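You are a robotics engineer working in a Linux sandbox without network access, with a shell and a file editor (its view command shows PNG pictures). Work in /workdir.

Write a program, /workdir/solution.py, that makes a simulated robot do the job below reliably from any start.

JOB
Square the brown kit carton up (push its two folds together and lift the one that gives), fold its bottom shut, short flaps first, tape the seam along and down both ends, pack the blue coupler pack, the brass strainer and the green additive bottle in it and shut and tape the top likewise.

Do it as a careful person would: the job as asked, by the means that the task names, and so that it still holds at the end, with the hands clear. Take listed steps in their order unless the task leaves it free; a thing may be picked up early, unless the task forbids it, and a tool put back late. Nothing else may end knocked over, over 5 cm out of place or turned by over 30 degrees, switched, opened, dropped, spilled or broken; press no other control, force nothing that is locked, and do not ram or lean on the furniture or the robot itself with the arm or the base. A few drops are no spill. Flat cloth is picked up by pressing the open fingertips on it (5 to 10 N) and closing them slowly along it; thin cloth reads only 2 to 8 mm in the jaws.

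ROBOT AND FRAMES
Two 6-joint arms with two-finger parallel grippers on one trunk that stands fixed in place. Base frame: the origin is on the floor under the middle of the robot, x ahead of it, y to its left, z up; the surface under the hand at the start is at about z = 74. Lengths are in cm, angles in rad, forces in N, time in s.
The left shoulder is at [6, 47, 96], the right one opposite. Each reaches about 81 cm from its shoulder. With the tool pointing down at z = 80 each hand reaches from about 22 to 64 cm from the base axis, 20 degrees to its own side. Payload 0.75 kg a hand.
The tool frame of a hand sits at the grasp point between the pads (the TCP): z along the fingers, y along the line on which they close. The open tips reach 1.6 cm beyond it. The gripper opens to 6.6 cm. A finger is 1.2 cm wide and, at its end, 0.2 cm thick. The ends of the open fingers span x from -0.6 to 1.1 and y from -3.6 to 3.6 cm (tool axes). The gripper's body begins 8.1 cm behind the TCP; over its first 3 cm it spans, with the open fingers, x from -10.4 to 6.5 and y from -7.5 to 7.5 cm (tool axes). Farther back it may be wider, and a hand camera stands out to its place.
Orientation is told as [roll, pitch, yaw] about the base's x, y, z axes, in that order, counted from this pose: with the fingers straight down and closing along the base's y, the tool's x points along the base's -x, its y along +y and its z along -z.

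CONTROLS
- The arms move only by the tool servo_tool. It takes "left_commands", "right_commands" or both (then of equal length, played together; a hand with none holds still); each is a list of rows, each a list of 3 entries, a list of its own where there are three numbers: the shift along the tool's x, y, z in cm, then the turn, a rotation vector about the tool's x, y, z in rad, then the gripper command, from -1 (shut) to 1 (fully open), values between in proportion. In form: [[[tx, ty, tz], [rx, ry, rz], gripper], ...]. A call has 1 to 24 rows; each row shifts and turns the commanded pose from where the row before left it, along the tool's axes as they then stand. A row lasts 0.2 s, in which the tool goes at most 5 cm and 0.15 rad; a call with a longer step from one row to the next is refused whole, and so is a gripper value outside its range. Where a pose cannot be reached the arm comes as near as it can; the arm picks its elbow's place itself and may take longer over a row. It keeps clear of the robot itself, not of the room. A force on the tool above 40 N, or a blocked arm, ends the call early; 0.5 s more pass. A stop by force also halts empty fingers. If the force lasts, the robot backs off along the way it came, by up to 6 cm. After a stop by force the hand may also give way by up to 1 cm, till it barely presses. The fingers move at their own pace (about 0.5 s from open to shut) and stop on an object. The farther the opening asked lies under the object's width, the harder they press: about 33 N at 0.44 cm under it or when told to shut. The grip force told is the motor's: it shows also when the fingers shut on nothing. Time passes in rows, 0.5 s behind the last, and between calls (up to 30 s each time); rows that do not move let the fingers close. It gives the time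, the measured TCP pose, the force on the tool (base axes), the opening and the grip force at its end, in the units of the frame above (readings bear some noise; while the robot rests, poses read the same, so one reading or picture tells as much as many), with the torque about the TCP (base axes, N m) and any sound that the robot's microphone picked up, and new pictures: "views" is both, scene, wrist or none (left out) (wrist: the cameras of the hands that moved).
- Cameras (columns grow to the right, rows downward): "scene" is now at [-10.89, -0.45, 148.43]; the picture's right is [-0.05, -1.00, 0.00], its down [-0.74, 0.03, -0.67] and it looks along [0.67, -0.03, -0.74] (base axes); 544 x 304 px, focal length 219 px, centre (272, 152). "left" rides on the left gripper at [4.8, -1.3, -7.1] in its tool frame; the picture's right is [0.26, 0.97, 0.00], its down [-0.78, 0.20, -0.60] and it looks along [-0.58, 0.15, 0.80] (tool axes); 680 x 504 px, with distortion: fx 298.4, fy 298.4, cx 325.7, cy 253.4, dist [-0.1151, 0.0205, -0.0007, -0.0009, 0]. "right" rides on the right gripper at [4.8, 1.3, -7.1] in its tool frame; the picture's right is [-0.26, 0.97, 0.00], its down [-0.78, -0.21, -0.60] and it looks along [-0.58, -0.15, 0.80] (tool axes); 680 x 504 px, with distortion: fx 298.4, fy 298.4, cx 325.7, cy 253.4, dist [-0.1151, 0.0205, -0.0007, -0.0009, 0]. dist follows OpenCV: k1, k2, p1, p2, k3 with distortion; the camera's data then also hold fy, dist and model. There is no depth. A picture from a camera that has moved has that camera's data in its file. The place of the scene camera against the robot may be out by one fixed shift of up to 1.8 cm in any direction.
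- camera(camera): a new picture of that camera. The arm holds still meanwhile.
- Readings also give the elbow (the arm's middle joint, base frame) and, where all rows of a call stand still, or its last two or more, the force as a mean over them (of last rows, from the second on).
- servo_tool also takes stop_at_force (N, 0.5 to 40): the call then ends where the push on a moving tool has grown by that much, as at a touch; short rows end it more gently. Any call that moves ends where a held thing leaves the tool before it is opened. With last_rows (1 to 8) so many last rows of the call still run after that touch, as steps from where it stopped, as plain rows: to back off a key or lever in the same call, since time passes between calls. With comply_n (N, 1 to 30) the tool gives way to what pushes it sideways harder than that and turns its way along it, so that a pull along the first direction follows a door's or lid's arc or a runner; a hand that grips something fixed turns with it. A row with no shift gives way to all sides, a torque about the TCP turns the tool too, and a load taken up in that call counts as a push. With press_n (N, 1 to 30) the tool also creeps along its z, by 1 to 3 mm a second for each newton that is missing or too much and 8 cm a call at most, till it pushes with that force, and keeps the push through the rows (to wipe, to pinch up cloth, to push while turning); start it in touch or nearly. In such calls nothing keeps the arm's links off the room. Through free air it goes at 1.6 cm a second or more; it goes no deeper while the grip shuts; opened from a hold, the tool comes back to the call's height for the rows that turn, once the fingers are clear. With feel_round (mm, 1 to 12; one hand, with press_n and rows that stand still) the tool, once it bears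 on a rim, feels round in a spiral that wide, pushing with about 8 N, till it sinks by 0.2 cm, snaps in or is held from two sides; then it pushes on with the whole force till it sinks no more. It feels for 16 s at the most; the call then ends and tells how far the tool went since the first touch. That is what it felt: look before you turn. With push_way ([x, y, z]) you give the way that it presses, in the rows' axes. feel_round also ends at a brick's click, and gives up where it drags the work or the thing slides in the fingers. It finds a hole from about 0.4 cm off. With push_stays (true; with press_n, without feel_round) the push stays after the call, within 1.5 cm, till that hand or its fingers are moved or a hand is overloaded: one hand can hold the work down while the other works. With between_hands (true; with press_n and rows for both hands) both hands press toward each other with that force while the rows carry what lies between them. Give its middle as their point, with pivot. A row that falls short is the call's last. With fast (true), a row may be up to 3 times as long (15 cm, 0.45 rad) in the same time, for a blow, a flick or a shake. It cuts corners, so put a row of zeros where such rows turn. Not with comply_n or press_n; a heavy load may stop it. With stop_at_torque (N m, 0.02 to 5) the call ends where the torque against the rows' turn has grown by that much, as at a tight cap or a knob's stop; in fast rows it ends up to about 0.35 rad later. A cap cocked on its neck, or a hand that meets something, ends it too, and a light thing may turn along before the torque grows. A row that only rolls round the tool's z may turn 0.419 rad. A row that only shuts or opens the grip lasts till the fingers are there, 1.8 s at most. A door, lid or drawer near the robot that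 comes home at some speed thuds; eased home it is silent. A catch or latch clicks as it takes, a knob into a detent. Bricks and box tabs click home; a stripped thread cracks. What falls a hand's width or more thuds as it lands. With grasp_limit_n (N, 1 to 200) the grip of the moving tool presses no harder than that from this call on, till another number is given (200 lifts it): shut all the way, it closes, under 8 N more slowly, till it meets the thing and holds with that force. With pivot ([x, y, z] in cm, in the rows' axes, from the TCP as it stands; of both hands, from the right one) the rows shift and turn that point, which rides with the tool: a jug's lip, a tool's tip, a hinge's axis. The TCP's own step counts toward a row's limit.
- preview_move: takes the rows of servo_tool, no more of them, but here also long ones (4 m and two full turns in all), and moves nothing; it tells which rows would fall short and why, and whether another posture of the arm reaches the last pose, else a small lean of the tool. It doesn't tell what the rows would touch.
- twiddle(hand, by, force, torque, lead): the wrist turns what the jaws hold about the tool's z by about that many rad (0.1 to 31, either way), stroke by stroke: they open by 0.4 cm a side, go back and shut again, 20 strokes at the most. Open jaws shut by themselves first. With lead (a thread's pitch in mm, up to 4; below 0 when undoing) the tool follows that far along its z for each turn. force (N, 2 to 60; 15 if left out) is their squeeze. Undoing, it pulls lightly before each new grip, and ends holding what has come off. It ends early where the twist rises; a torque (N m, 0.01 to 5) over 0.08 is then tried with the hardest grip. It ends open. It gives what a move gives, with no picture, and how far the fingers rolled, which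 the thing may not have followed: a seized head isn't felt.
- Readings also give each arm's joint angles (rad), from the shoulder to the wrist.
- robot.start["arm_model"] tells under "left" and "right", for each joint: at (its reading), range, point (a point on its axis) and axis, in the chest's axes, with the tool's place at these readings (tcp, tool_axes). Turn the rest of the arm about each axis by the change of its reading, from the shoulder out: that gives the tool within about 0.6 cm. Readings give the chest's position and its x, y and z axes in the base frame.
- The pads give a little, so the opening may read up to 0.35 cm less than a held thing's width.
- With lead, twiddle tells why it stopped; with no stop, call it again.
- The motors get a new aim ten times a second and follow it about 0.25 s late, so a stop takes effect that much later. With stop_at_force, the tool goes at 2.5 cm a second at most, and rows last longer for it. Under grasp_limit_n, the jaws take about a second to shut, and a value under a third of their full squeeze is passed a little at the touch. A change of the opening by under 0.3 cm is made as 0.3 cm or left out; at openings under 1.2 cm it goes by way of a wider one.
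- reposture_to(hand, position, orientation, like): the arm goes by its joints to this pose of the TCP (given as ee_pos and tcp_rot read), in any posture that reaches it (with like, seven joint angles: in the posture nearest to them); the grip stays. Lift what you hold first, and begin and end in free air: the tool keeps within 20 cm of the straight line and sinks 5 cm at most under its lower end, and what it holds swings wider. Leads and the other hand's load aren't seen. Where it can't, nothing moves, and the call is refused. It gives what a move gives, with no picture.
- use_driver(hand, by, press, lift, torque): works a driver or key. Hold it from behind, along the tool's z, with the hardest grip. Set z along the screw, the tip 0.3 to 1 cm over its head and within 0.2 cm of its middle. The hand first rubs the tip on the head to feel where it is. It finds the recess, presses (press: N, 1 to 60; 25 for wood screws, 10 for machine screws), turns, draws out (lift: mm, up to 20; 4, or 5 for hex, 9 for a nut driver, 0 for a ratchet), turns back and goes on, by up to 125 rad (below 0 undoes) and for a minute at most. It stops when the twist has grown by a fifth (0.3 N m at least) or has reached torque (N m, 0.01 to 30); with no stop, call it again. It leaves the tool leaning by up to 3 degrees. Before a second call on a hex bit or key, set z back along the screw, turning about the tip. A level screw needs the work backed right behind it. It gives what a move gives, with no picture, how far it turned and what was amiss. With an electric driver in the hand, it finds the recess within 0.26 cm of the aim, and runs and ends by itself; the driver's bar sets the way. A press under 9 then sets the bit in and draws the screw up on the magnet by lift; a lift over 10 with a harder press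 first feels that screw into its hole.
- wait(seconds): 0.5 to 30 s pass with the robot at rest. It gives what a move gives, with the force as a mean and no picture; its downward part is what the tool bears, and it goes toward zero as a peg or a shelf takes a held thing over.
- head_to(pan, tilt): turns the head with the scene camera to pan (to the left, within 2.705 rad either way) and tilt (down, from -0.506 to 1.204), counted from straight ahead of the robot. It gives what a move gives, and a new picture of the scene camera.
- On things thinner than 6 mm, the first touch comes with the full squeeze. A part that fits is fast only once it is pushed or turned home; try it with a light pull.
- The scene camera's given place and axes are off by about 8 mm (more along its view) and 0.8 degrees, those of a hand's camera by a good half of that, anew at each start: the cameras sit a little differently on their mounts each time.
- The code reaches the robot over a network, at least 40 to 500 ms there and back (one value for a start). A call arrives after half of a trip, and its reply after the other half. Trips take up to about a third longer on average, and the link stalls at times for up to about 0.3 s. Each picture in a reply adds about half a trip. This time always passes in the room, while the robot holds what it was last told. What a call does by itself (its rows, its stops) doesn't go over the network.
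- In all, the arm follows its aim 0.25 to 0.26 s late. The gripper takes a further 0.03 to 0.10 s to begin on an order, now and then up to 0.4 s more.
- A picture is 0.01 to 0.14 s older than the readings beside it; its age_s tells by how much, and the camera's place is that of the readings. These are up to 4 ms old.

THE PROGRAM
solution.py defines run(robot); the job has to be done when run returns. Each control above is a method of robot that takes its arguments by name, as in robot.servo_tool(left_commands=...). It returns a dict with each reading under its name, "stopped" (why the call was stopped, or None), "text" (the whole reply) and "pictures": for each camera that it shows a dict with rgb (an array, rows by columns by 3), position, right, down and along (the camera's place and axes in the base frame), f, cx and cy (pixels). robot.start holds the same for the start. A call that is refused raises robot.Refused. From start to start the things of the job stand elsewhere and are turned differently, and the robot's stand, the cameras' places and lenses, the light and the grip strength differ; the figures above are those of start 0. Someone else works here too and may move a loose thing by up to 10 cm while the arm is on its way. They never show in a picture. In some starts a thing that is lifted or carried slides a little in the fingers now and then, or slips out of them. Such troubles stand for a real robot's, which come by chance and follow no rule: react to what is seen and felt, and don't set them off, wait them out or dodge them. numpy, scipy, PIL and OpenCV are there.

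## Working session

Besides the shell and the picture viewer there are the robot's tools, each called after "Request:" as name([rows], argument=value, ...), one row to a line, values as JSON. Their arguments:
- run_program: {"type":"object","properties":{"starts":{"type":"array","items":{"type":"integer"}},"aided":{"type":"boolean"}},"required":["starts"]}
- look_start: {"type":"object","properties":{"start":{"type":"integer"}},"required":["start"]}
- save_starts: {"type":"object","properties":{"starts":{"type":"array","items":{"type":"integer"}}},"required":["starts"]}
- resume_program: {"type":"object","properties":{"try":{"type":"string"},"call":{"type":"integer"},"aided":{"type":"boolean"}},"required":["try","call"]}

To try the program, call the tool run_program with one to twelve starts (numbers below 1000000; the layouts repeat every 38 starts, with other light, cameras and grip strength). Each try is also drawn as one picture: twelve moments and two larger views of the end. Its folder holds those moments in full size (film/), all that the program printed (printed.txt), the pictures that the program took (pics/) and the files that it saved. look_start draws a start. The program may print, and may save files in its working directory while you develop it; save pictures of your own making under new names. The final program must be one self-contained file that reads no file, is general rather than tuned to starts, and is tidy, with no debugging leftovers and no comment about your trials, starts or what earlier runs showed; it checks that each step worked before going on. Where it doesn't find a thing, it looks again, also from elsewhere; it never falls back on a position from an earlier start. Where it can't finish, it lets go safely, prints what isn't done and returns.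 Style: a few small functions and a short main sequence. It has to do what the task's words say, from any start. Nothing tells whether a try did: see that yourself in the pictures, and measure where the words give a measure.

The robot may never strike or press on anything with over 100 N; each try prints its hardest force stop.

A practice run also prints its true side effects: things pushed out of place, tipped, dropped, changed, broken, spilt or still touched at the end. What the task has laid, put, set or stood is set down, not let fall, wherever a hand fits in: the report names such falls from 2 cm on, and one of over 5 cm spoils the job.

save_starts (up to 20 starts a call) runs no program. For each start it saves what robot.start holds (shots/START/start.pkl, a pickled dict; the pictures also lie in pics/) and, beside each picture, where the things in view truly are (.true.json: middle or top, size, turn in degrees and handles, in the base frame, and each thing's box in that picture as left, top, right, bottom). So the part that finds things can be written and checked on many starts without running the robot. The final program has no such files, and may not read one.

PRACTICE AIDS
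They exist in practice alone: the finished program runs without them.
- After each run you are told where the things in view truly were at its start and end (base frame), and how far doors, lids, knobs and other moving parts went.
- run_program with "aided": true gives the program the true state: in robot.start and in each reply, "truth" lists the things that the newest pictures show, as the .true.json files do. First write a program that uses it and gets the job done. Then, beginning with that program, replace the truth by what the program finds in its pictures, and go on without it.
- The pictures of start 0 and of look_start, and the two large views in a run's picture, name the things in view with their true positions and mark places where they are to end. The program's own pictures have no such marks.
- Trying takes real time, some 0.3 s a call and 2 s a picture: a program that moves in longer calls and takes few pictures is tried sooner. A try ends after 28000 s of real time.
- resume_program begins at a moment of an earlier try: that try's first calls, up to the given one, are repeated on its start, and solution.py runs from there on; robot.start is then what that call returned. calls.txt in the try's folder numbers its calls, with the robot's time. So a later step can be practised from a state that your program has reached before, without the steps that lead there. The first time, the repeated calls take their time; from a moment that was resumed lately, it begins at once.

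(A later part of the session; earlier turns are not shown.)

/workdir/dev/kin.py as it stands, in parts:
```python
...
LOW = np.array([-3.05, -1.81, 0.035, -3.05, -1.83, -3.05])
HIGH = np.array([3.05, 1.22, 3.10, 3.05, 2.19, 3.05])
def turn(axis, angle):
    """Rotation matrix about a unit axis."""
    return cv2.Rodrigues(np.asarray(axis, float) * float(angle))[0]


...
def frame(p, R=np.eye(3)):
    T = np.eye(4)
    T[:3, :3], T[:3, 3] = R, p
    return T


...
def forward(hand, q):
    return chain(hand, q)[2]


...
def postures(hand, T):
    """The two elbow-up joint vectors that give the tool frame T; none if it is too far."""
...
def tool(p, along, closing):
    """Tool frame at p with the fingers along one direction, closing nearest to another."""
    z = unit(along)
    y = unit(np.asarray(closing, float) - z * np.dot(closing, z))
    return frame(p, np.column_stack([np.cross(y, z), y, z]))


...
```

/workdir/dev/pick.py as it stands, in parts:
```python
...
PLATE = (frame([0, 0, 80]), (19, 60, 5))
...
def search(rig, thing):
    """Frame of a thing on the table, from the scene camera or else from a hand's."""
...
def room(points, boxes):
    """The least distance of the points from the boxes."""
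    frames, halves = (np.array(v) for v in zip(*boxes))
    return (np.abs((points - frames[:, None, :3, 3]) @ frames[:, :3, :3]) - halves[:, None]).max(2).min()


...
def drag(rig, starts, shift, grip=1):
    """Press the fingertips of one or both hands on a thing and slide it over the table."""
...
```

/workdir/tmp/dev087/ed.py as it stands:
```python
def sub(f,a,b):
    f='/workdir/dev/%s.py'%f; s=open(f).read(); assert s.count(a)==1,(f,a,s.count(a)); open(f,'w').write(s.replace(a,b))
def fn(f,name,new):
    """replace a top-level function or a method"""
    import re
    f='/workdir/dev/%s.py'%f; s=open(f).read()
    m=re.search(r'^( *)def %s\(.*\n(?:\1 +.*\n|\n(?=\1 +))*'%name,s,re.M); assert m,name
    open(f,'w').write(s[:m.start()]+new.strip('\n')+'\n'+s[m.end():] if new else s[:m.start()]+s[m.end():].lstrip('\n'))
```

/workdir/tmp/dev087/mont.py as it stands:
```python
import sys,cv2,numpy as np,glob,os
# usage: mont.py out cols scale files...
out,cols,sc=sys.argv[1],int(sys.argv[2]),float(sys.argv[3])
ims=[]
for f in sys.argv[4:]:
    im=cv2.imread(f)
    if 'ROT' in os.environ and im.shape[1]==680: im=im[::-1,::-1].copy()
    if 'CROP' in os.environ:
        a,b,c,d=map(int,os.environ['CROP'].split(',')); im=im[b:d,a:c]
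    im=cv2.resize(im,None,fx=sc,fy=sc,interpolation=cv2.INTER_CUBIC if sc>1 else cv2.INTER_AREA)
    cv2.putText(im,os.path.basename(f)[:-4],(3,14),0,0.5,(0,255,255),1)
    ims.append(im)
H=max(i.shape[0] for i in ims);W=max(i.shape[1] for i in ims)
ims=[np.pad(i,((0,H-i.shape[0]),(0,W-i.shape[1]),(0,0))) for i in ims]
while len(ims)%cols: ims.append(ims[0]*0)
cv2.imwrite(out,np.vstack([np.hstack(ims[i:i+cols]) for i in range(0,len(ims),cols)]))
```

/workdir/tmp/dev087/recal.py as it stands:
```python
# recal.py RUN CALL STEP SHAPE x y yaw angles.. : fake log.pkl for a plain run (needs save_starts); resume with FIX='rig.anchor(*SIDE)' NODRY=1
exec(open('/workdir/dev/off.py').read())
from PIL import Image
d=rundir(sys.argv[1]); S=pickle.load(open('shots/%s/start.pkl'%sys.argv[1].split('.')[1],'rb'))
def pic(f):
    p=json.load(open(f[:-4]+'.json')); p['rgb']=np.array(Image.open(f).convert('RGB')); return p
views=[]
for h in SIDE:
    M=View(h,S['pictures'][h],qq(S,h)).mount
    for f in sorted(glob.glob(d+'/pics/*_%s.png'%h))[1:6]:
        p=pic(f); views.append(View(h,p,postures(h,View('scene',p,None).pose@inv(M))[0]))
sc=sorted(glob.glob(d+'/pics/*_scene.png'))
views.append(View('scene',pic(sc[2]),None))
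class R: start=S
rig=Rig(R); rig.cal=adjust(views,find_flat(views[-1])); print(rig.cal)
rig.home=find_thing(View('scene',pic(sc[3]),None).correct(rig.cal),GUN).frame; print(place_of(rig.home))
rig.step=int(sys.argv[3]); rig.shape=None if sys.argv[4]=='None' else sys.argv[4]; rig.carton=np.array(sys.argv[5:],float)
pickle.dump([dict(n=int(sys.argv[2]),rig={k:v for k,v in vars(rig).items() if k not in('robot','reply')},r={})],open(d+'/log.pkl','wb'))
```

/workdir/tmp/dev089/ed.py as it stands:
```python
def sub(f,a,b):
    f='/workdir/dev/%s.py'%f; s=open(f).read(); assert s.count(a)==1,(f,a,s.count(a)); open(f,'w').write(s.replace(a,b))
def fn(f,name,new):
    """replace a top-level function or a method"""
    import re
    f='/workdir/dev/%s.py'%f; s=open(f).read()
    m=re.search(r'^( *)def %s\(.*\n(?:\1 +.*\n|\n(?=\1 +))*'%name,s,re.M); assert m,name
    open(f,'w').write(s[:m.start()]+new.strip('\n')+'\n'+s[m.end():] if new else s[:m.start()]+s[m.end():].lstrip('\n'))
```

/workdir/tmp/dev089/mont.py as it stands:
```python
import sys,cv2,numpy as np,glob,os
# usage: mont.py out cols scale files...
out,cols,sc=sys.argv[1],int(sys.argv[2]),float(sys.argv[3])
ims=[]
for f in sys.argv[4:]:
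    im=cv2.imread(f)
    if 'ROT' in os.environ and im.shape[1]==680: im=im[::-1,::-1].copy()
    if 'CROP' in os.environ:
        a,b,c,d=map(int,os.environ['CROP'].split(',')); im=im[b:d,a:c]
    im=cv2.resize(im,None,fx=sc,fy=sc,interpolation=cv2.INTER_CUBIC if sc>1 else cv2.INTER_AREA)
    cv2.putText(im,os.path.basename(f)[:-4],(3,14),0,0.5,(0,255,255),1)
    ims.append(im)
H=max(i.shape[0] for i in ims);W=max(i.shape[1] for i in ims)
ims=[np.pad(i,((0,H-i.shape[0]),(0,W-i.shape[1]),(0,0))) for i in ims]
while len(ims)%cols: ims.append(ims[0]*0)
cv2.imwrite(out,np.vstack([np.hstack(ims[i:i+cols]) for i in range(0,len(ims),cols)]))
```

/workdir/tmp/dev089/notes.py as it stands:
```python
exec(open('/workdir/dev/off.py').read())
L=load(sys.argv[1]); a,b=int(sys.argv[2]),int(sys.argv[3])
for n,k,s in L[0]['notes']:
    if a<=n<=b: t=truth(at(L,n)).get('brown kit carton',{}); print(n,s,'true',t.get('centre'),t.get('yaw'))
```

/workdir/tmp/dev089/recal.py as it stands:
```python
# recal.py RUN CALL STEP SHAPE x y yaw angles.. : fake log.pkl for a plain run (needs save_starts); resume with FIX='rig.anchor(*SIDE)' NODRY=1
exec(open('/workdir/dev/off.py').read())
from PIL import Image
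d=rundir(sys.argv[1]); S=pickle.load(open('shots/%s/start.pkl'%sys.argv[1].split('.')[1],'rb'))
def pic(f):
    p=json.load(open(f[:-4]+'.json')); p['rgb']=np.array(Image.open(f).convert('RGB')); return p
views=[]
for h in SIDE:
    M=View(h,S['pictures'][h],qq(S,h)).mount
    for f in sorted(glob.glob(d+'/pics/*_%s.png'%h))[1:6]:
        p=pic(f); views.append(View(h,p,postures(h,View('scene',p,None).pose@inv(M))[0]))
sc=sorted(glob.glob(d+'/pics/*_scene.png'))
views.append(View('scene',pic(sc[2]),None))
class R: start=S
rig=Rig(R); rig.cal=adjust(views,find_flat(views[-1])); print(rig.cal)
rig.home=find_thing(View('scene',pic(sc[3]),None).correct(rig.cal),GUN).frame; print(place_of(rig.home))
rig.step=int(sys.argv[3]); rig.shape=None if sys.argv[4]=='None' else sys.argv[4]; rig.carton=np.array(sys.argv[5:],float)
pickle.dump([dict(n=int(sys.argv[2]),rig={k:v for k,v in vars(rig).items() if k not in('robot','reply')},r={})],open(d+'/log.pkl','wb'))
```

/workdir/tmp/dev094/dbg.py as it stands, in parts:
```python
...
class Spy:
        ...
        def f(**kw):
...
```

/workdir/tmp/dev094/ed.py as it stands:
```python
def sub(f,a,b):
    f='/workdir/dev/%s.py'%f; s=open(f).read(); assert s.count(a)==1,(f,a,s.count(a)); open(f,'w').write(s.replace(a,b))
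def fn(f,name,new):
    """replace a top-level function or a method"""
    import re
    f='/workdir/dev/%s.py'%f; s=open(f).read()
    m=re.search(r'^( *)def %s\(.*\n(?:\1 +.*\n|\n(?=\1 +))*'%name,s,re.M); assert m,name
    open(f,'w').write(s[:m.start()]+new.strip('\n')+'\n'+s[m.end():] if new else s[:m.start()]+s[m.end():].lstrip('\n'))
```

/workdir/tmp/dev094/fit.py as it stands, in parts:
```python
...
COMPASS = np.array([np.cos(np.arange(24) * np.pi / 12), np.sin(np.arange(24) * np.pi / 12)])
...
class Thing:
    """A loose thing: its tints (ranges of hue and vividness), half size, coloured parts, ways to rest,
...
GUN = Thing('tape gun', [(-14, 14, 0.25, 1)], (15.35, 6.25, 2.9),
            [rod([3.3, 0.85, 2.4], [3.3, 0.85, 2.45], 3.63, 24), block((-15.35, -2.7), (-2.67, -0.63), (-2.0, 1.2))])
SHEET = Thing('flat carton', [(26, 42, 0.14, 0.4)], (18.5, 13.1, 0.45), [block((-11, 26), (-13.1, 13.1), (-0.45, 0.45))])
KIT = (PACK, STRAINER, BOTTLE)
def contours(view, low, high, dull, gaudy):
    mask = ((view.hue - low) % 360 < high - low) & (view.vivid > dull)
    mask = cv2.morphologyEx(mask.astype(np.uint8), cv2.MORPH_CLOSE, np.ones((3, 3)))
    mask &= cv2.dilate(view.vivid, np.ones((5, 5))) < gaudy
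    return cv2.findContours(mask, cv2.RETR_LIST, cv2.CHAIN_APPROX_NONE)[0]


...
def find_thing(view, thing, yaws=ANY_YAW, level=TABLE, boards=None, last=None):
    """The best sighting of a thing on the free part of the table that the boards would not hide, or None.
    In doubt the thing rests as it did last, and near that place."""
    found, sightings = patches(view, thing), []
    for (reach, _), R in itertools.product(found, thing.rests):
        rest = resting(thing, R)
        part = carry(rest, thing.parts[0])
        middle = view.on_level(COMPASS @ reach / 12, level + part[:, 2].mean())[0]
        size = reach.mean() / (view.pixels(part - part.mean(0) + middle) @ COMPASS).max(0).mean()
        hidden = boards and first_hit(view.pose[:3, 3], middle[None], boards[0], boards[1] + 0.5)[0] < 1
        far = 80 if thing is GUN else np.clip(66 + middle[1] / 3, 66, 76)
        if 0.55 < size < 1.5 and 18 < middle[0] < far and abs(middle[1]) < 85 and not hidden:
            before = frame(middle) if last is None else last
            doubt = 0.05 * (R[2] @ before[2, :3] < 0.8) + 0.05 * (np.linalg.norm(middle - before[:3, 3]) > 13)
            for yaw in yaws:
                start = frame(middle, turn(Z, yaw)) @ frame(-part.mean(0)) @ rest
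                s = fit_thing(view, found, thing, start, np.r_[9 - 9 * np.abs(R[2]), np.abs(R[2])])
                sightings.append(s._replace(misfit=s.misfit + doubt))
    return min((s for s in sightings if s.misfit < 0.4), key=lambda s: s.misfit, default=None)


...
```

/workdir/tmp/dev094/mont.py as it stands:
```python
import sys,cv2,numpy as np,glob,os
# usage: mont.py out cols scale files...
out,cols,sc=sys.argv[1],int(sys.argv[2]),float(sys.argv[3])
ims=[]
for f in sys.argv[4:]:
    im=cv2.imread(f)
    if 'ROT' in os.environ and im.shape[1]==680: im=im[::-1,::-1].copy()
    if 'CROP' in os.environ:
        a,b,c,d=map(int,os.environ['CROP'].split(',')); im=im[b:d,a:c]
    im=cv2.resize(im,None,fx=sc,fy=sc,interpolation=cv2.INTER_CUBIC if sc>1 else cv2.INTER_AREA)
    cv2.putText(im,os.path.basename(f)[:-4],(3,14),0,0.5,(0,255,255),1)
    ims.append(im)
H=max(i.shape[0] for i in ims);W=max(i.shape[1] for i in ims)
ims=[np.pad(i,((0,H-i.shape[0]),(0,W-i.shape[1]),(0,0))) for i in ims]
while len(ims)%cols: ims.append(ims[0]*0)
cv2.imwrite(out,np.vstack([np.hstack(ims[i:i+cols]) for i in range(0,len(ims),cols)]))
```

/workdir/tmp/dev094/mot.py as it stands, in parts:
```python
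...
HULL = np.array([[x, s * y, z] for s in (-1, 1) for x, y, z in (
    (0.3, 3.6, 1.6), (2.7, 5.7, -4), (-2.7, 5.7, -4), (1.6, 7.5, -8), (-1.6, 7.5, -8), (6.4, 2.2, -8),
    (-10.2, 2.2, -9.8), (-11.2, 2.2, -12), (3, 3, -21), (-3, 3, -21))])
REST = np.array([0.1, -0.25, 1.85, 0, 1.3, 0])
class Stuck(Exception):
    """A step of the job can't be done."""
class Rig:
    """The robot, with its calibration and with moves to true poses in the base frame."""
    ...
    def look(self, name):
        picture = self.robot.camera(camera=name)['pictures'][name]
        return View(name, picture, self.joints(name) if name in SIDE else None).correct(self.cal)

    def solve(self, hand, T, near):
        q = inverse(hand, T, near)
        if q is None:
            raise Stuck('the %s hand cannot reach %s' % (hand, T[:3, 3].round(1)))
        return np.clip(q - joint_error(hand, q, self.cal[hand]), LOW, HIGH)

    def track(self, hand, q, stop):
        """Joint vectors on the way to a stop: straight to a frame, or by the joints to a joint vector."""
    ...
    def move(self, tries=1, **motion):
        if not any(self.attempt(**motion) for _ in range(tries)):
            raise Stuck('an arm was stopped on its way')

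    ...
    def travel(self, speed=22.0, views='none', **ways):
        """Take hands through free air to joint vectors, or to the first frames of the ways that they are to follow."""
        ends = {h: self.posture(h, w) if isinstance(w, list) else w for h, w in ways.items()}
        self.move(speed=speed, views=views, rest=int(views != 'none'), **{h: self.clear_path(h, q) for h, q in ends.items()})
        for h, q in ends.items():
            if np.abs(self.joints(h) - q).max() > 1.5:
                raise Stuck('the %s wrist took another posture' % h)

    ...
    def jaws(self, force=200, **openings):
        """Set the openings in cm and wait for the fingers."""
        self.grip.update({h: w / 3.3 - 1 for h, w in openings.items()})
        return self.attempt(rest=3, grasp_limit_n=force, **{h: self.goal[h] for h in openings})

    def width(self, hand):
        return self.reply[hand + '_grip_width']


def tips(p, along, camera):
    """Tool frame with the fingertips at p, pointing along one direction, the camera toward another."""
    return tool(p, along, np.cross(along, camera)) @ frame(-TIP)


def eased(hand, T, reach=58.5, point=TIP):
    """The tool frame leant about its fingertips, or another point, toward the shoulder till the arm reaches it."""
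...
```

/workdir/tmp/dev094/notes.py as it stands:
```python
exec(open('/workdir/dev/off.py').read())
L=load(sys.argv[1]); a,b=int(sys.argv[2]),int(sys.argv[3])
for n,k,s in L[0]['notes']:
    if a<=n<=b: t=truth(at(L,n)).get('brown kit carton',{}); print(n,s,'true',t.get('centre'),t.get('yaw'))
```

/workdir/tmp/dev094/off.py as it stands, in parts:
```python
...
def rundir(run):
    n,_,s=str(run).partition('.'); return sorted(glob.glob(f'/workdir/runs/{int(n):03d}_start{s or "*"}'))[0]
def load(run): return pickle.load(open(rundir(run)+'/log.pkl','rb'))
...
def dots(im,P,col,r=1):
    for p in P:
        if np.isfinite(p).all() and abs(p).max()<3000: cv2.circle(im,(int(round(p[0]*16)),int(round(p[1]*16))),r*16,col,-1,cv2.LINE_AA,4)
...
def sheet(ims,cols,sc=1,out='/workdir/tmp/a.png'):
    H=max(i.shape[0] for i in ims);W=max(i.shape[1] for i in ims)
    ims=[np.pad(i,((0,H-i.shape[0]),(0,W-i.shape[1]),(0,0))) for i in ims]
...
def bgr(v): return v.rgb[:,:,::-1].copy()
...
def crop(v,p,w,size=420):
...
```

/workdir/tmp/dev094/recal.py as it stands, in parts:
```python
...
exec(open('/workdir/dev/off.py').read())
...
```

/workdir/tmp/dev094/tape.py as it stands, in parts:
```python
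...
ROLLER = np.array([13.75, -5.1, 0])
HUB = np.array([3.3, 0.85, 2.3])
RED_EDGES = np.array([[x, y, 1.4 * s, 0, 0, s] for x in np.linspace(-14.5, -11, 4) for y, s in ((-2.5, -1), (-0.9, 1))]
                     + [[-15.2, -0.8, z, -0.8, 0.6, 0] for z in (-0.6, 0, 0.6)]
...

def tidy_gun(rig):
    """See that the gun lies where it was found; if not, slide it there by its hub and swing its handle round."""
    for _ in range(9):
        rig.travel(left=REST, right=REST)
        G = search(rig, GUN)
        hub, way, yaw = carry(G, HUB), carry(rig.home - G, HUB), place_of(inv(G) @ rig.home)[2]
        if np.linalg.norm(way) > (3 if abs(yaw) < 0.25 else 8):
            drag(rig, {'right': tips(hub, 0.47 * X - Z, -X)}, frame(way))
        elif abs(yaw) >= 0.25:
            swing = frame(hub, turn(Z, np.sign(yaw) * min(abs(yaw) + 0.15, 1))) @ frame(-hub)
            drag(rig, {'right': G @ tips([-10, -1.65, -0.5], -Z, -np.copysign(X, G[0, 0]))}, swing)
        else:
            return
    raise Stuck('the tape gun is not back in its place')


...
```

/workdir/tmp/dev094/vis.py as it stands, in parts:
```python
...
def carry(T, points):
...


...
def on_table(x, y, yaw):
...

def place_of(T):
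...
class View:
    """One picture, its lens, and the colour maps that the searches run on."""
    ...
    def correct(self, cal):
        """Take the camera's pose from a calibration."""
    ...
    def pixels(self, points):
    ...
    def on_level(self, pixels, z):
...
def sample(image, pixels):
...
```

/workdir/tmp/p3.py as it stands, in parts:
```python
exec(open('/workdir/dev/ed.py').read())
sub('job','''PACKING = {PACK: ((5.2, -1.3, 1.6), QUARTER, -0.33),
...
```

Request:
resume_program(try="094_start288", call=235, aided=true)

```text
start 288: the program ran to its end; ended at 886 s after 193 calls; force stops 0; side effects: none; picture: runs/097_start288/film.png
truly, at the start (base frame, cm): brown kit carton middle [33.0, -0.5, 74.2], turned -83.0 degrees; blue coupler pack middle [57.0, 26.9, 75.7], turned -142.0 degrees; brown kit carton inside top [28.0, -1.0, 81.8], turned -83.0 degrees; brass strainer middle [35.5, 17.8, 75.2], turned 127.0 degrees; green additive bottle middle [49.9, 9.3, 77.9], turned 59.0 degrees; brown kit carton back wall middle [34.7, -15.3, 75.1], turned to 178.0 degrees (shut 90.0, open 0.0); brown kit carton left wall middle [32.6, 3.0, 74.8], turned to 2.0 degrees (shut 90.0, open 0.0); brown kit carton back top flap middle [44.0, -14.3, 75.1], turned to 0.0 degrees (shut 90.0, open 0.0); brown kit carton back bottom flap middle [25.4, -16.4, 75.1], turned to 0.0 degrees (shut 90.0, open 0.0); brown kit carton front top flap middle [42.3, 0.6, 74.2], turned to 0.0 degrees (shut 90.0, open 0.0); brown kit carton left top flap middle [41.5, 4.1, 74.8], turned to 0.0 degrees (shut 90.0, open 0.0); brown kit carton front bottom flap middle [23.6, -1.5, 74.2], turned to 0.0 degrees (shut 90.0, open 0.0); brown kit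 carton left bottom flap middle [23.6, 2.0, 74.8], turned to 0.0 degrees (shut 90.0, open 0.0)
truly, at the end (base frame, cm): brown kit carton middle [34.4, -12.3, 79.7], turned 152.0 degrees; blue coupler pack middle [41.1, -8.6, 76.4], turned -119.0 degrees; brown kit carton inside top [38.0, -5.5, 74.8], turned 152.0 degrees; brass strainer middle [32.7, -6.6, 75.8], turned 154.0 degrees; green additive bottle middle [37.6, -2.0, 78.3], turned 69.0 degrees; red tape gun middle [40.2, -43.4, 76.9], turned 5.0 degrees; brown kit carton front top flap middle [36.2, -8.9, 85.3], turned to 90.4 degrees (shut 90.0, open 0.0); brown kit carton left top flap middle [44.2, -8.9, 84.4], turned to 97.9 degrees (shut 90.0, open 0.0); brown kit carton left wall middle [47.6, -10.5, 79.7], turned to 87.5 degrees (shut 90.0, open 0.0)
truly, parts that move: brown kit carton back wall turns from 90 (shut) to 0 (open) degrees: 178 at the start, 45 to 178 on the way, 92.5 at the end; brown kit carton left wall turns from 90 (shut) to 0 (open) degrees: 2 at the start, 2 to 135 on the way, 87.5 at the end; brown kit carton back top flap turns from 90 (shut) to 0 (open) degrees: 0 at the start, -93.5 to 90.4 on the way, 90.3 at the end; brown kit carton back bottom flap turns from 90 (shut) to 0 (open) degrees: 0 at the start, 0 to 90.3 on the way, 90 at the end; brown kit carton front top flap turns from 90 (shut) to 0 (open) degrees: 0 at the start, -101.5 to 90.5 on the way, 90.4 at the end; brown kit carton left top flap turns from 90 (shut) to 0 (open) degrees: 0 at the start, 0 to 161.8 on the way, 97.9 at the end; brown kit carton front bottom flap turns from 90 (shut) to 0 (open) degrees: 0 at the start, -1.1 to 90.3 on the way, 90 at the end; brown kit carton left bottom flap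 turns from 90 (shut) to 0 (open) degrees: 0 at the start, 0 to 161.3 on the way, 89.7 at the end
[7@238] [8@336] [end@428]
band 0.67 0.95 0.74
```

```bash
cd /workdir && python dev/notes.py 97.288 238 340 | grep -v upright | cut -c1-200; python tmp/w1.py 97.288 258 290 | cut -c1-200; python dev/mont.py tmp/a.png 3 0.62 runs/094_start280/pics/{353,361}_scene.png runs/094_start280/pics/{355,378,392}_right.png runs/094_start280/pics/374_scene.png
```

```text
244 [] true [34.0, -9.4, 79.7] 158.0
268 [[-0.0, -0.1, -1.9]] true [33.9, -9.3, 79.7] 158.0
291 [[4.9, -0.9, 1.6]] true [33.8, -9.2, 79.7] 158.0
313 [[4.9, -0.9, -1.6], [-3.7, -3.2, 3.1]] true [33.8, -9.2, 79.7] 158.0
335 [[4.9, -0.9, 1.6], [-3.5, -3.1, -2.9], [-1.2, 3.3, 1.7]] true [33.8, -9.2, 79.7] 158.0
258 2 tcp [36.2 -1.7 81. ] z [ 0.09  0.01 -1.  ] lag [-0.   0.2 -0.2] w 4.84 F [-2.  3. -1.] box  bottle ([45.4, 40.9, 77.9], -1.0, 0) 
259 2 tcp [36.1 -1.8 81.1] z [ 0.1   0.01 -1.  ] lag [-0.1  0.1 -0.1] w 4.84 F [-5.  8. -1.] box  bottle ([45.4, 40.9, 77.9], -1.0, 0) 
260 2 tcp [36.3 -2.  81.2] z [ 0.1  0.  -1. ] lag [ 0.1 -0.1 -0. ] w 4.84 F [-5.  7. -1.] box  bottle ([45.4, 40.9, 77.9], -1.0, 0) 
261 5 tcp [36.1 -1.9 78.8] z [ 0.1  0.  -1. ] lag [-0.1 -0.1  0.1] w 4.84 F [ 1. -1.  1.] box  bottle ([45.4, 40.9, 77.9], -1.0, 0) 
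262 4 tcp [36.1 -1.9 78.8] z [ 0.1  0.  -1. ] lag [-0.1 -0.1  0. ] w 5.94 F [ 1. -2.  1.] box  bottle ([45.4, 40.9, 77.9], -1.0, 0) 
263 12 tcp [36.1 -1.6 99.7] z [ 0.17 -0.11 -0.98] lag [-0.   0.1 -0.5] w 5.94 F [  6. -10.   2.] box  bottle ([45.4, 40.9, 77.9], -1.0, 0) 
264 13 tcp [ 39.4  43.7 106.1] z [ 0.25 -0.03 -0.97] lag [ 0.1  0.  -0.2] w 5.94 F [ 4. -0.  2.] box  bottle ([45.4, 40.9, 77.9], -1.0, 0) 
265 camera
266 camera
267 24 tcp [ 42.   10.  102.6] z [ 0.25 -0.05 -0.97] lag [-0.2  0.1  0.1] w 6.6 F [-4.  6. -2.] box  bottle ([45.4, 40.9, 77.9], -1.0, 0) 
268 9 tcp [34.4 -1.6 99. ] z [ 0.28 -0.08 -0.96] lag [-0.2  0.3  0.2] w 6.6 F [-2.  5. -1.] box  bottle ([45.4, 40.9, 77.9], -1.0, 0) 
269 14 tcp [35.9 -2.1 92.2] z [-0.09 -0.14 -0.99] lag [-0.1  0.1  0.3] w 6.6 F [-5.  8. -2.] box  bottle ([45.4, 40.9, 77.9], -1.0, 0) 
270 7 tcp [36.2 -1.9 81.7] z [-0.11 -0.12 -0.99] lag [-0.1 -0.   0.3] w 6.6 F [ 1. -2.  3.] box  bottle ([45.4, 40.9, 77.9], -1.0, 0) 
271 2 tcp [36.1 -1.8 80.9] z [-0.11 -0.11 -0.99] lag [-0.2  0.1 -0.5] w 6.6 F [-5.  7.  0.] box  bottle ([45.4, 40.9, 77.9], -1.0, 0) 
272 2 tcp [36.4 -1.6 81.2] z [-0.11 -0.11 -0.99] lag [ 0.   0.2 -0.2] w 6.6 F [ 1. -3. -2.] box  bottle ([45.4, 40.9, 77.9], -1.0, 0) 
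273 2 tcp [36.3 -1.9 81.4] z [-0.11 -0.12 -0.99] lag [-0.  0.  0.] w 6.6 F [-1.  2. -2.] box  bottle ([45.4, 40.9, 77.9], -1.0, 0) 
274 6 tcp [35.8 -2.3 78.2] z [-0.1  -0.12 -0.99] lag [-0.1 -0.   0.3] w 6.6 F [ 1. -0.  2.] box  bottle ([45.4, 40.9, 77.9], -1.0, 0) 
275 4 tcp [35.8 -2.2 77.8] z [-0.11 -0.12 -0.99] lag [-0.2  0.  -0.1] w 4.75 F [-1.  3.  4.] box  bottle ([45.4, 40.9, 77.9], -1.0, 0) 
276 10 tcp [39.4 -4.8 93.2] z [ 0.22 -0.26 -0.94] lag [-0.1  0.1 -0.9] w 4.75 F [ 6. -9. -2.] box  bottle ([45.4, 40.9, 77.9], -1.0, 0) 
277 camera
278 5 tcp [39.5 -4.9 89.9] z [ 0.24 -0.27 -0.93] lag [-0.   0.1  0.1] w 4.75 F [ 1. -1.  0.] box  bottle ([45.4, 40.9, 77.9], -1.0, 0) 
279 5 tcp [39.4 -4.9 85.5] z [ 0.24 -0.27 -0.93] lag [-0.2  0.   0. ] w 4.75 F [-0. -1. -0.] box  bottle ([45.4, 40.9, 77.9], -1.0, 0) 
280 5 tcp [39.4 -4.9 81.2] z [ 0.24 -0.27 -0.93] lag [-0.1  0.   0.1] w 4.75 F [ 2. -2.  0.] box  bottle ([45.4, 40.9, 77.9], -1.0, 0) 
281 2 tcp [39.4 -4.9 81. ] z [ 0.24 -0.27 -0.93] lag [-0.1  0.  -0.1] w 4.75 F [-4.  4. -0.] box  bottle ([45.4, 40.9, 77.9], -1.0, 0) 
282 2 tcp [39.5 -4.9 81. ] z [ 0.24 -0.27 -0.93] lag [-0.   0.1 -0.1] w 4.75 F [-2.  6. -0.] box  bottle ([45.4, 40.9, 77.9], -1.0, 0) 
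283 2 tcp [39.6 -4.9 81. ] z [ 0.24 -0.27 -0.93] lag [ 0.1  0.1 -0.1] w 4.75 F [-4.  6. -1.] box  bottle ([45.4, 40.9, 77.9], -1.0, 0) 
284 5 tcp [39.6 -4.9 78.8] z [ 0.24 -0.27 -0.93] lag [0.1 0.1 0.2] w 4.75 F [ 2. -2.  1.] box  bottle ([45.4, 40.9, 77.9], -1.0, 0) 
285 4 tcp [39.6 -4.8 78.7] z [ 0.24 -0.27 -0.93] lag [0.1 0.1 0. ] w 5.87 F [-2.  3.  1.] box  bottle ([45.4, 40.9, 77.9], -1.0, 0) 
286 8 tcp [39.7 -4.7 93.8] z [ 0.23 -0.26 -0.94] lag [ 0.2  0.2 -0.4] w 5.85 F [ 0.  2. -3.] box  bottle ([45.4, 40.9, 77.9], -1.0, 0) 
287 19 tcp [ 39.2  43.6 106.2] z [ 0.25 -0.03 -0.97] lag [-0.1 -0.1  0. ] w 5.85 F [3. 0. 2.] box  bottle ([45.4, 40.9, 77.9], -1.0, 0) 
288 camera
289 camera
290 24 tcp [ 41.9  10.  102.7] z [ 0.26 -0.05 -0.96] lag [-0.1  0.   0.2] w 6.56 F [-4.  6. -2.] box  bottle ([45.4, 40.9, 77.9], -1.0, 0) 
```

View /workdir/tmp/a.png

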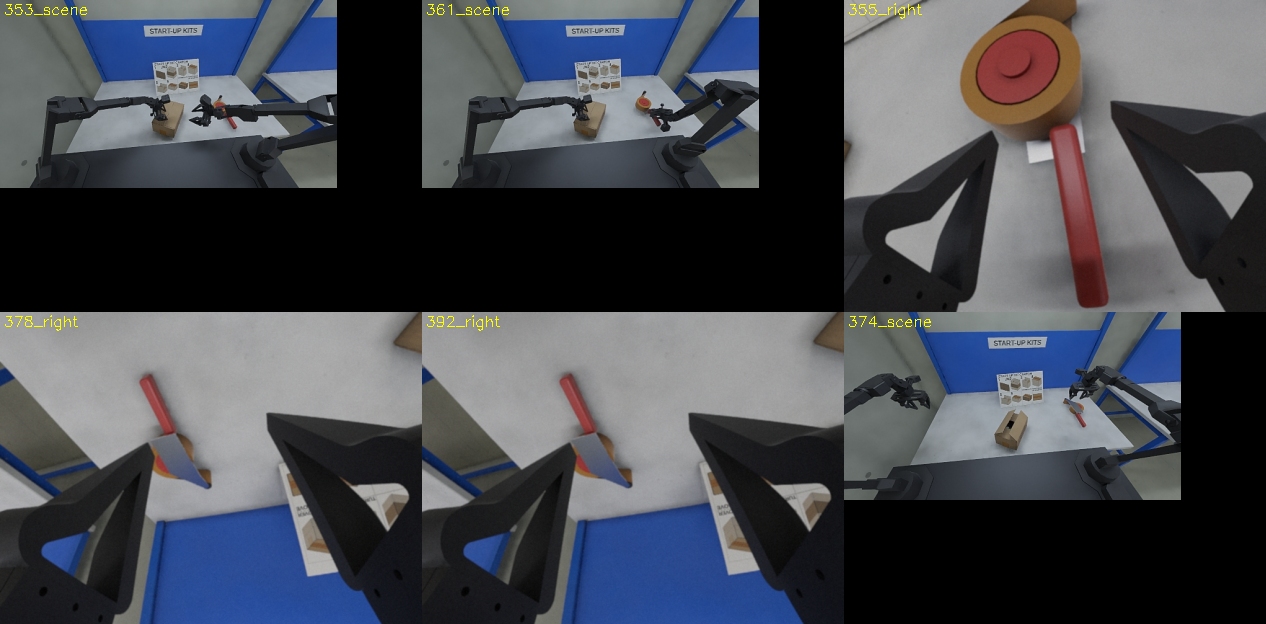

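```bash
cd /workdir; cp -r dev tmp/dev097; awk '$1>=322 && $1<=345' runs/094_start280/calls.txt | tr '\n' ';'; python dev/recal.py 94.280 338 8 upright 38.2 -5.5 -0.47 1.57 0.85 1.57 0.85 | tail -1; cat > tmp/x3.py <<'E'
exec(open('/workdir/dev/off.py').read())
from PIL import Image
def pic(f):
    p=json.load(open(f[:-4]+'.json')); p['rgb']=np.array(Image.open(f).convert('RGB')); return p
d=rundir('94.280'); cal=load('94.280')[0]['rig']['cal']
v=View('scene',pic(d+'/pics/374_scene.png'),None).correct(cal); v.n=374
G=frame([54.1,-64.3,76.7],turn(Z,np.radians(1))@turn(X,np.pi))
ims=[crop(v,G[:3,3],70,560)]
# top-down resampling in the gun's frame at the plate's level
xs,ys=np.meshgrid(np.linspace(-18,18,560),np.linspace(-18,18,560))
for z in (-2.5,):
    P=carry(G,np.dstack([xs,ys,0*xs+z])); px=v.pixels(P).astype(np.float32)
    im=cv2.remap(bgr(v),px[...,0],px[...,1],cv2.INTER_CUBIC)
    to=lambda p:(np.array(p)[...,:2]+18)/36*559
    for part in GUN.parts: dots(im,to(part),(255,255,0),1)
    for k in range(-15,16,5): cv2.line(im,(int(to([k,0])[0]),0),(int(to([k,0])[0]),10),(0,255,0)); cv2.line(im,(0,int(to([k,0])[0])),(10,int(to([k,0])[0])),(0,255,0))
    ims.append(im)
sheet(ims,2)
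for c in contours(v,*GUN.tints[0]):
    print(cv2.contourArea(c,True),carry(inv(G),v.on_level(c[:,0],79))[:,:2].min(0),carry(inv(G),v.on_level(c[:,0],79))[:,:2].max(0))
E
python tmp/x3.py
```

```text
322 673.6 s servo_tool;323 675.2 s servo_tool;324 676.8 s servo_tool;325 679.0 s servo_tool;326 680.1 s servo_tool;327 680.2 s camera;328 683.3 s servo_tool;329 684.1 s reposture_to;330 685.0 s reposture_to;331 685.8 s reposture_to;332 686.6 s reposture_to;333 688.0 s servo_tool;334 689.6 s servo_tool;335 691.5 s servo_tool;336 693.2 s servo_tool;337 698.8 s servo_tool;338 698.9 s camera;339 702.0 s servo_tool;340 702.1 s camera;341 703.9 s servo_tool;342 706.2 s servo_tool;343 708.9 s servo_tool;344 711.8 s servo_tool;345 713.1 s reposture_to;[ 41.91 -48.07   0.08]
-130.0 [-18.11  -6.76] [-4.29 -2.03]
-7.0 [1.6  2.34] [5.64 3.75]
```

View /workdir/tmp/a.png

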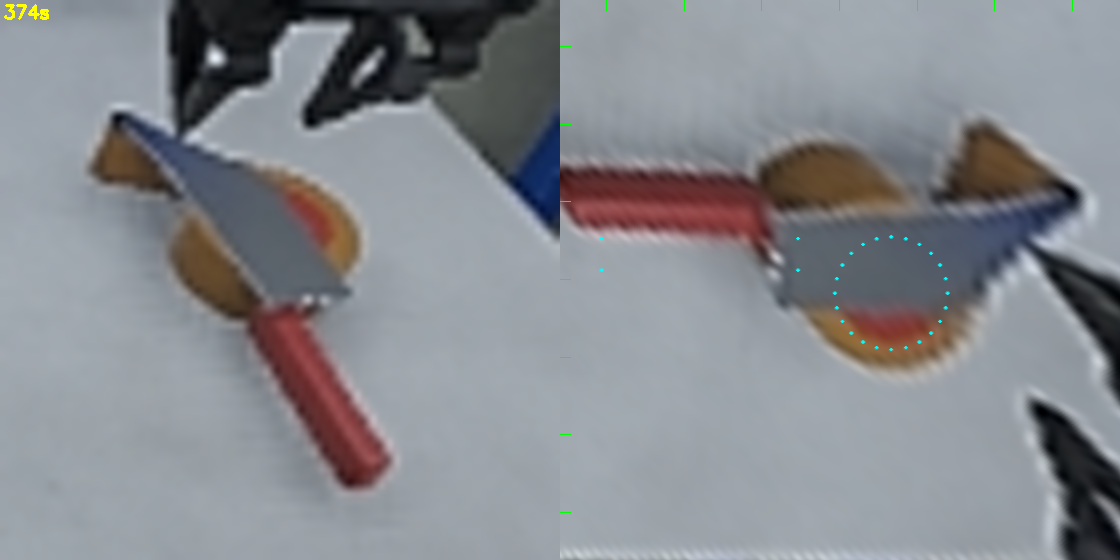

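```bash
cd /workdir && cat > tmp/p4.py <<'E'
exec(open('/workdir/dev/ed.py').read())
sub('fit',"SHEET = Thing(","OVERTURNED = Thing('tape gun', GUN.tints, GUN.half, GUN.parts[1:], [turn(X, np.pi)])\nSHEET = Thing(")
sub('fit',"far = 80 if thing is GUN else","far = 80 if thing in (GUN, OVERTURNED) else")
sub('tape',"HUB = np.array([3.3, 0.85, 2.3])\n","HUB, TAIL, NOSE = np.array([[3.3, 0.85, 2.3], [-12.6, -1.65, -0.4], [15, -5.1, -2.9]])\n")
fn('tape','tidy_gun','''
def overturned(rig):
    """The frame of a gun that lies on its hub: the handle gives its line, and the roll its front."""
    G = search(rig, OVERTURNED)
    view, middle = rig.look('scene'), OVERTURNED.parts[0].mean(0)
    rim = HUB * [1, 1, -1] + 4.5 * np.column_stack([COMPASS.T, np.zeros(24)])
    return max(G, G @ frame(middle, turn(Z, np.pi)) @ frame(-middle),
               key=lambda G: np.nansum(sample(view.vivid, view.pixels(carry(G, rim)))))


def turn_gun_up(rig):
    """Lift an overturned gun by its tail till it hangs from the fingers, turn it round and lay it down hub up."""
    def natural(T):
        return rig.solve('right', T, (postures('right', T) or [REST])[0])

    def laying(pitch, clear=0):
        G = frame([max(45 - rig.home[0, 3], 0), 0, clear]) @ rig.home @ frame(NOSE, turn(Y, pitch)) @ frame(-NOSE)
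        return tool(carry(G, TAIL), turn(G[:3, 1], -0.55 * pitch) @ -Z, G[:3, 1])
    grasp = eased('right', overturned(rig) @ tool(TAIL, Z, Y), 56)
    wrist = natural(grasp)[5]
    above = [eased('right', frame(z * Z) @ grasp @ frame(0, turn(Z, np.clip(wrist, -2.85, 2.85) - wrist))) for z in (0, 9, 32)]
    rig.grip['right'] = 1
    rig.travel(right=natural(above[1]))
    rig.move(speed=8, rest=1, right=above[0])
    rig.jaws(force=20, right=0)
    if not 1.6 < rig.width('right') < 2.8:
        raise Stuck('the overturned tape gun was not grasped')
    rig.move(speed=7, right=above[1:] + [natural(laying(1.2, 6))])
    rig.move(speed=7, rest=1, right=[laying(pitch) for pitch in np.linspace(1.2, 0, 7)])
    rig.jaws(right=6.6)
    rig.move(speed=12, right=laying(0, 10))


def tidy_gun(rig):
    """See that the gun lies as it was found; if not, turn it up, slide it there by its hub and swing its handle round."""
    for _ in range(9):
        rig.travel(left=REST, right=REST)
        try:
            G = search(rig, GUN)
        except Stuck:
            rig.travel(left=REST, right=REST)
            turn_gun_up(rig)
            continue
        hub, way, yaw = carry(G, HUB), carry(rig.home - G, HUB), place_of(inv(G) @ rig.home)[2]
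        if np.linalg.norm(way) > (3 if abs(yaw) < 0.25 else 8):
            drag(rig, {'right': tips(hub, 0.47 * X - Z, -X)}, frame(way))
        elif abs(yaw) >= 0.25:
            swing = frame(hub, turn(Z, np.sign(yaw) * min(abs(yaw) + 0.15, 1))) @ frame(-hub)
            drag(rig, {'right': G @ tips([-10, -1.65, -0.5], -Z, -np.copysign(X, G[0, 0]))}, swing)
        else:
            return
    raise Stuck('the tape gun is not back in its place')
''')
E
python tmp/p4.py && cat > tmp/x4.py <<'E'
exec(open('/workdir/dev/off.py').read())
from PIL import Image
def pic(f):
    p=json.load(open(f[:-4]+'.json')); p['rgb']=np.array(Image.open(f).convert('RGB')); return p
d=rundir('94.280'); st=load('94.280')[0]['rig']; S=pickle.load(open('shots/280/start.pkl','rb'))
class R:
    start=S
    def camera(camera): return {'pictures':{'scene':pic(d+'/pics/374_scene.png')}}
rig=Rig(R); vars(rig).update(st); rig.shape=upright
print(search(rig,OVERTURNED)); G=overturned(rig); print(G, place_of(G))
# kinematic check over many poses
def fake(right=None,**k):
    stops=right if isinstance(right,list) else [right]
    q=rig.goal['right']
    for s in stops:
        p=rig.track('right',q,s); q=p[-1]; P.append(p)
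    rig.goal['right']=q
rig.move=fake; rig.jaws=lambda **k:1; rig.width=lambda h:2.1
def trav(right): rig.goal['right']=right
rig.travel=trav
rng=np.random.default_rng(0)
for k in range(22):
    p=(rng.uniform(40,68),rng.uniform(-68,-32),rng.uniform(-3.1,3.1)*(k%2)+rng.normal()*.3) if k else place_of(G)
    hm=(rng.choice([36.9,41.9,46.9]),rng.uniform(-64,-39),.08); rig.home=on_table(*hm)@frame(2.9*Z)
    overturned=lambda rig:on_table(*p)@frame(2.9*Z,turn(X,np.pi)); P=[]
    try: turn_gun_up(rig)
    except Stuck as e: print(np.round(p,1),e); continue
    Q=np.vstack(P); T=[forward('right',q) for q in np.vstack(P[2:4])]
    print(np.round(p,1),np.round(hm),'jump %.2f'%np.abs(np.diff(Q,axis=0)).max(),'margin',np.minimum(Q-LOW,HIGH-Q).min(0).round(1),'q4min %.2f'%np.abs(Q[:,4]).min(),'carry zmin %.0f'%min(t[2,3] for t in T[12:]),'tilt %.2f'%max(abs(t[2,1]) for t in T), 'plate %.1f'%min(room(carry(forward('right',q),HULL),[PLATE]) for q in Q))
E
python tmp/x4.py
```

```text
[[ -1.     0.03   0.    35.23]
 [  0.03   1.    -0.   -59.18]
 [ -0.    -0.    -1.    76.9 ]
 [  0.     0.     0.     1.  ]]
[[  1.    -0.03   0.    53.18]
 [ -0.03  -1.    -0.   -62.98]
 [  0.     0.    -1.    76.9 ]
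 [  0.     0.     0.     1.  ]] [ 53.18 -62.98  -0.03]
[ 53.2 -63.   -0. ] [ 47. -57.   0.] jump 0.28 margin [2.6 0.8 0.8 2.7 0.5 0.3] q4min 0.54 carry zmin 106 tilt 0.33 plate 8.6
[ 41.1 -67.4   2.1] [ 42. -49.   0.] jump 0.09 margin [2.4 0.4 0.7 2.9 0.4 2.7] q4min 0.46 carry zmin 106 tilt 0.06 plate 6.7
[ 60.4 -48.4  -0.2] [ 47. -43.   0.] jump 0.23 margin [3.  0.7 0.7 3.  0.4 0.2] q4min 0.49 carry zmin 106 tilt 0.37 plate 8.6
[ 40.9 -41.7  -2.2] [ 37. -50.   0.] jump 0.10 margin [2.7 0.6 0.7 2.8 0.4 2.4] q4min 0.46 carry zmin 106 tilt 0.11 plate 6.7
[ 48.4 -52.8   0.4] [ 37. -48.   0.] jump 0.22 margin [2.8 0.9 0.7 2.9 0.5 0.6] q4min 0.46 carry zmin 106 tilt 0.29 plate 6.0
[ 57.2 -54.2   2.8] [ 47. -47.   0.] jump 0.08 margin [2.9 0.2 0.7 3.  1.  2.8] q4min 0.49 carry zmin 106 tilt 0.06 plate 8.6
[ 58.2 -43.2  -0. ] [ 42. -51.   0.] jump 0.21 margin [2.8 0.7 0.7 2.8 0.5 0.2] q4min 0.47 carry zmin 106 tilt 0.34 plate 6.7
[ 48.7 -50.5   2.7] [ 47. -55.   0.] jump 0.07 margin [2.7 0.3 0.7 2.8 0.6 2.5] q4min 0.52 carry zmin 106 tilt 0.06 plate 8.6
[ 56.  -56.4   0.2] [ 47. -42.   0.] jump 0.22 margin [2.8 0.7 0.7 3.  0.5 0.4] q4min 0.49 carry zmin 106 tilt 0.30 plate 8.6
[ 46.4 -45.6  -2.2] [ 42. -44.   0.] jump 0.10 margin [2.8 0.5 0.6 3.  0.4 2.3] q4min 0.45 carry zmin 106 tilt 0.18 plate 6.7
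[ 46.7 -36.4  -0.4] [ 42. -53.   0.] jump 0.15 margin [2.5 0.8 0.7 2.8 0.5 0.8] q4min 0.48 carry zmin 106 tilt 0.29 plate 5.2
[ 62.3 -59.7  -2.9] [ 37. -59.   0.] jump 0.08 margin [2.5 0.2 0.7 2.7 1.3 2.3] q4min 0.39 carry zmin 106 tilt 0.37 plate 6.7
[ 42.5 -47.1  -0.1] [ 47. -40.   0.] jump 0.24 margin [2.9 0.9 0.6 2.9 0.5 0.2] q4min 0.44 carry zmin 106 tilt 0.38 plate 1.9
[ 50.2 -64.2   1. ] [ 37. -53.   0.] jump 0.16 margin [2.4 0.6 0.7 2.8 0.4 1.6] q4min 0.48 carry zmin 106 tilt 0.21 plate 6.7
[ 66.7 -50.    0.5] [ 42. -40.   0.] jump 0.20 margin [2.9 0.5 0.7 2.9 0.4 0.6] q4min 0.46 carry zmin 106 tilt 0.31 plate 6.7
[ 52.9 -40.7   0. ] [ 47. -44.   0.] jump 0.23 margin [2.8 0.8 0.7 3.  0.5 0.2] q4min 0.49 carry zmin 106 tilt 0.37 plate 8.6
[ 51.6 -41.6   0.2] [ 37. -46.   0.] jump 0.25 margin [2.9 0.9 0.6 3.  0.5 0.2] q4min 0.45 carry zmin 106 tilt 0.33 plate 6.7
[ 66.  -33.2  -2.5] [ 37. -39.   0.] jump 1.09 margin [2.8 0.1 0.7 2.5 1.3 2.1] q4min 0.01 carry zmin 106 tilt 0.38 plate 6.7
[ 66.8 -62.6   0. ] [ 42. -52.   0.] jump 0.27 margin [2.8 0.5 0.7 2.8 0.4 0.3] q4min 0.47 carry zmin 106 tilt 0.36 plate 6.7
[ 46.5 -39.1   2.6] [ 47. -51.   0.] jump 0.10 margin [2.8 0.5 0.7 2.9 0.4 2.5] q4min 0.50 carry zmin 106 tilt 0.08 plate 8.6
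[ 52.4 -34.5   0.2] [ 37. -63.   0.] jump 0.18 margin [2.4 0.8 0.9 2.6 0.5 0.2] q4min 0.57 carry zmin 106 tilt 0.30 plate 6.7
[ 60.1 -67.4   1.7] [ 42. -41.   0.] jump 0.08 margin [2.5 0.2 0.7 2.9 1.  2.1] q4min 0.46 carry zmin 106 tilt 0.43 plate 6.7
```

```bash
cd /workdir && NODRY=1 FIX='rig.anchor(*SIDE); rig.shape=upright; see(rig,bend=.2)' ./mk -r 94.280 338 main
```

```text
resume runs/094_start280 338
```

Request:
resume_program(try="094_start280", call=338, aided=true)

```text
start 280: the program ran to its end; ended at 1026 s after 157 calls; force stops 0; side effects: none; picture: runs/098_start280/film.png
truly, at the start (base frame, cm): brown kit carton middle [38.9, 4.8, 74.2], turned -61.0 degrees; blue coupler pack middle [48.3, 31.1, 75.7], turned -74.0 degrees; brown kit carton inside top [34.5, 2.4, 81.8], turned -61.0 degrees; brass strainer middle [39.1, 26.5, 75.2], turned 99.0 degrees; green additive bottle middle [53.8, 15.2, 77.9], turned 168.0 degrees; brown kit carton front bottom flap middle [30.6, 0.3, 74.2], turned to 0.0 degrees (shut 90.0, open 0.0); brown kit carton left bottom flap middle [29.3, 3.6, 74.8], turned to 0.0 degrees (shut 90.0, open 0.0); brown kit carton back bottom flap middle [37.8, -12.9, 75.1], turned to 0.0 degrees (shut 90.0, open 0.0); brown kit carton left wall middle [37.2, 7.9, 74.8], turned to 2.0 degrees (shut 90.0, open 0.0); brown kit carton back wall middle [46.1, -8.4, 75.1], turned to 178.0 degrees (shut 90.0, open 0.0); brown kit carton left top flap middle [45.1, 12.2, 74.8], turned to 0.0 degrees (shut 90.0, open 0.0); brown kit carton front top flap middle [47.1, 9.3, 74.2], turned to 0.0 degrees (shut 90.0, open 0.0); brown kit carton back top flap middle [54.3, -3.9, 75.1], turned to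 0.0 degrees (shut 90.0, open 0.0)
truly, at the end (base frame, cm): brown kit carton middle [34.1, -11.5, 79.7], turned 150.0 degrees; red tape gun middle [42.3, -48.8, 76.9], turned 4.0 degrees; brown kit carton front top flap middle [36.0, -8.2, 85.3], turned to 90.3 degrees (shut 90.0, open 0.0); brown kit carton left top flap middle [43.9, -8.5, 84.8], turned to 91.1 degrees (shut 90.0, open 0.0); brown kit carton left wall middle [47.3, -10.2, 79.7], turned to 87.5 degrees (shut 90.0, open 0.0)
truly, parts that move: brown kit carton front bottom flap turns from 90 (shut) to 0 (open) degrees: 0 at the start, 0 to 90.4 on the way, 90 at the end; brown kit carton left bottom flap turns from 90 (shut) to 0 (open) degrees: 0 at the start, 0 to 156.8 on the way, 89.7 at the end; brown kit carton back bottom flap turns from 90 (shut) to 0 (open) degrees: 0 at the start, 0 to 90.4 on the way, 90 at the end; brown kit carton left wall turns from 90 (shut) to 0 (open) degrees: 2 at the start, 2 to 135 on the way, 87.5 at the end; brown kit carton back wall turns from 90 (shut) to 0 (open) degrees: 178 at the start, 45 to 178 on the way, 92.5 at the end; brown kit carton left top flap turns from 90 (shut) to 0 (open) degrees: 0 at the start, 0 to 154.1 on the way, 91.1 at the end; brown kit carton front top flap turns from 90 (shut) to 0 (open) degrees: 0 at the start, -99.9 to 90.4 on the way, 90.3 at the end; brown kit carton back top flap turns from 90 (shut) to 0 (open) degrees: 0 at the start, -94.2 to 90.4 on the way, 90.4 at the end
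[8@342] Trouble: an arm was stopped on its way.
  at 392 ['shut:1670', 'tape:1626', 'start_strip:1564', 'travel:474']
[end@495]
band 0.76 0.97 0.83
```

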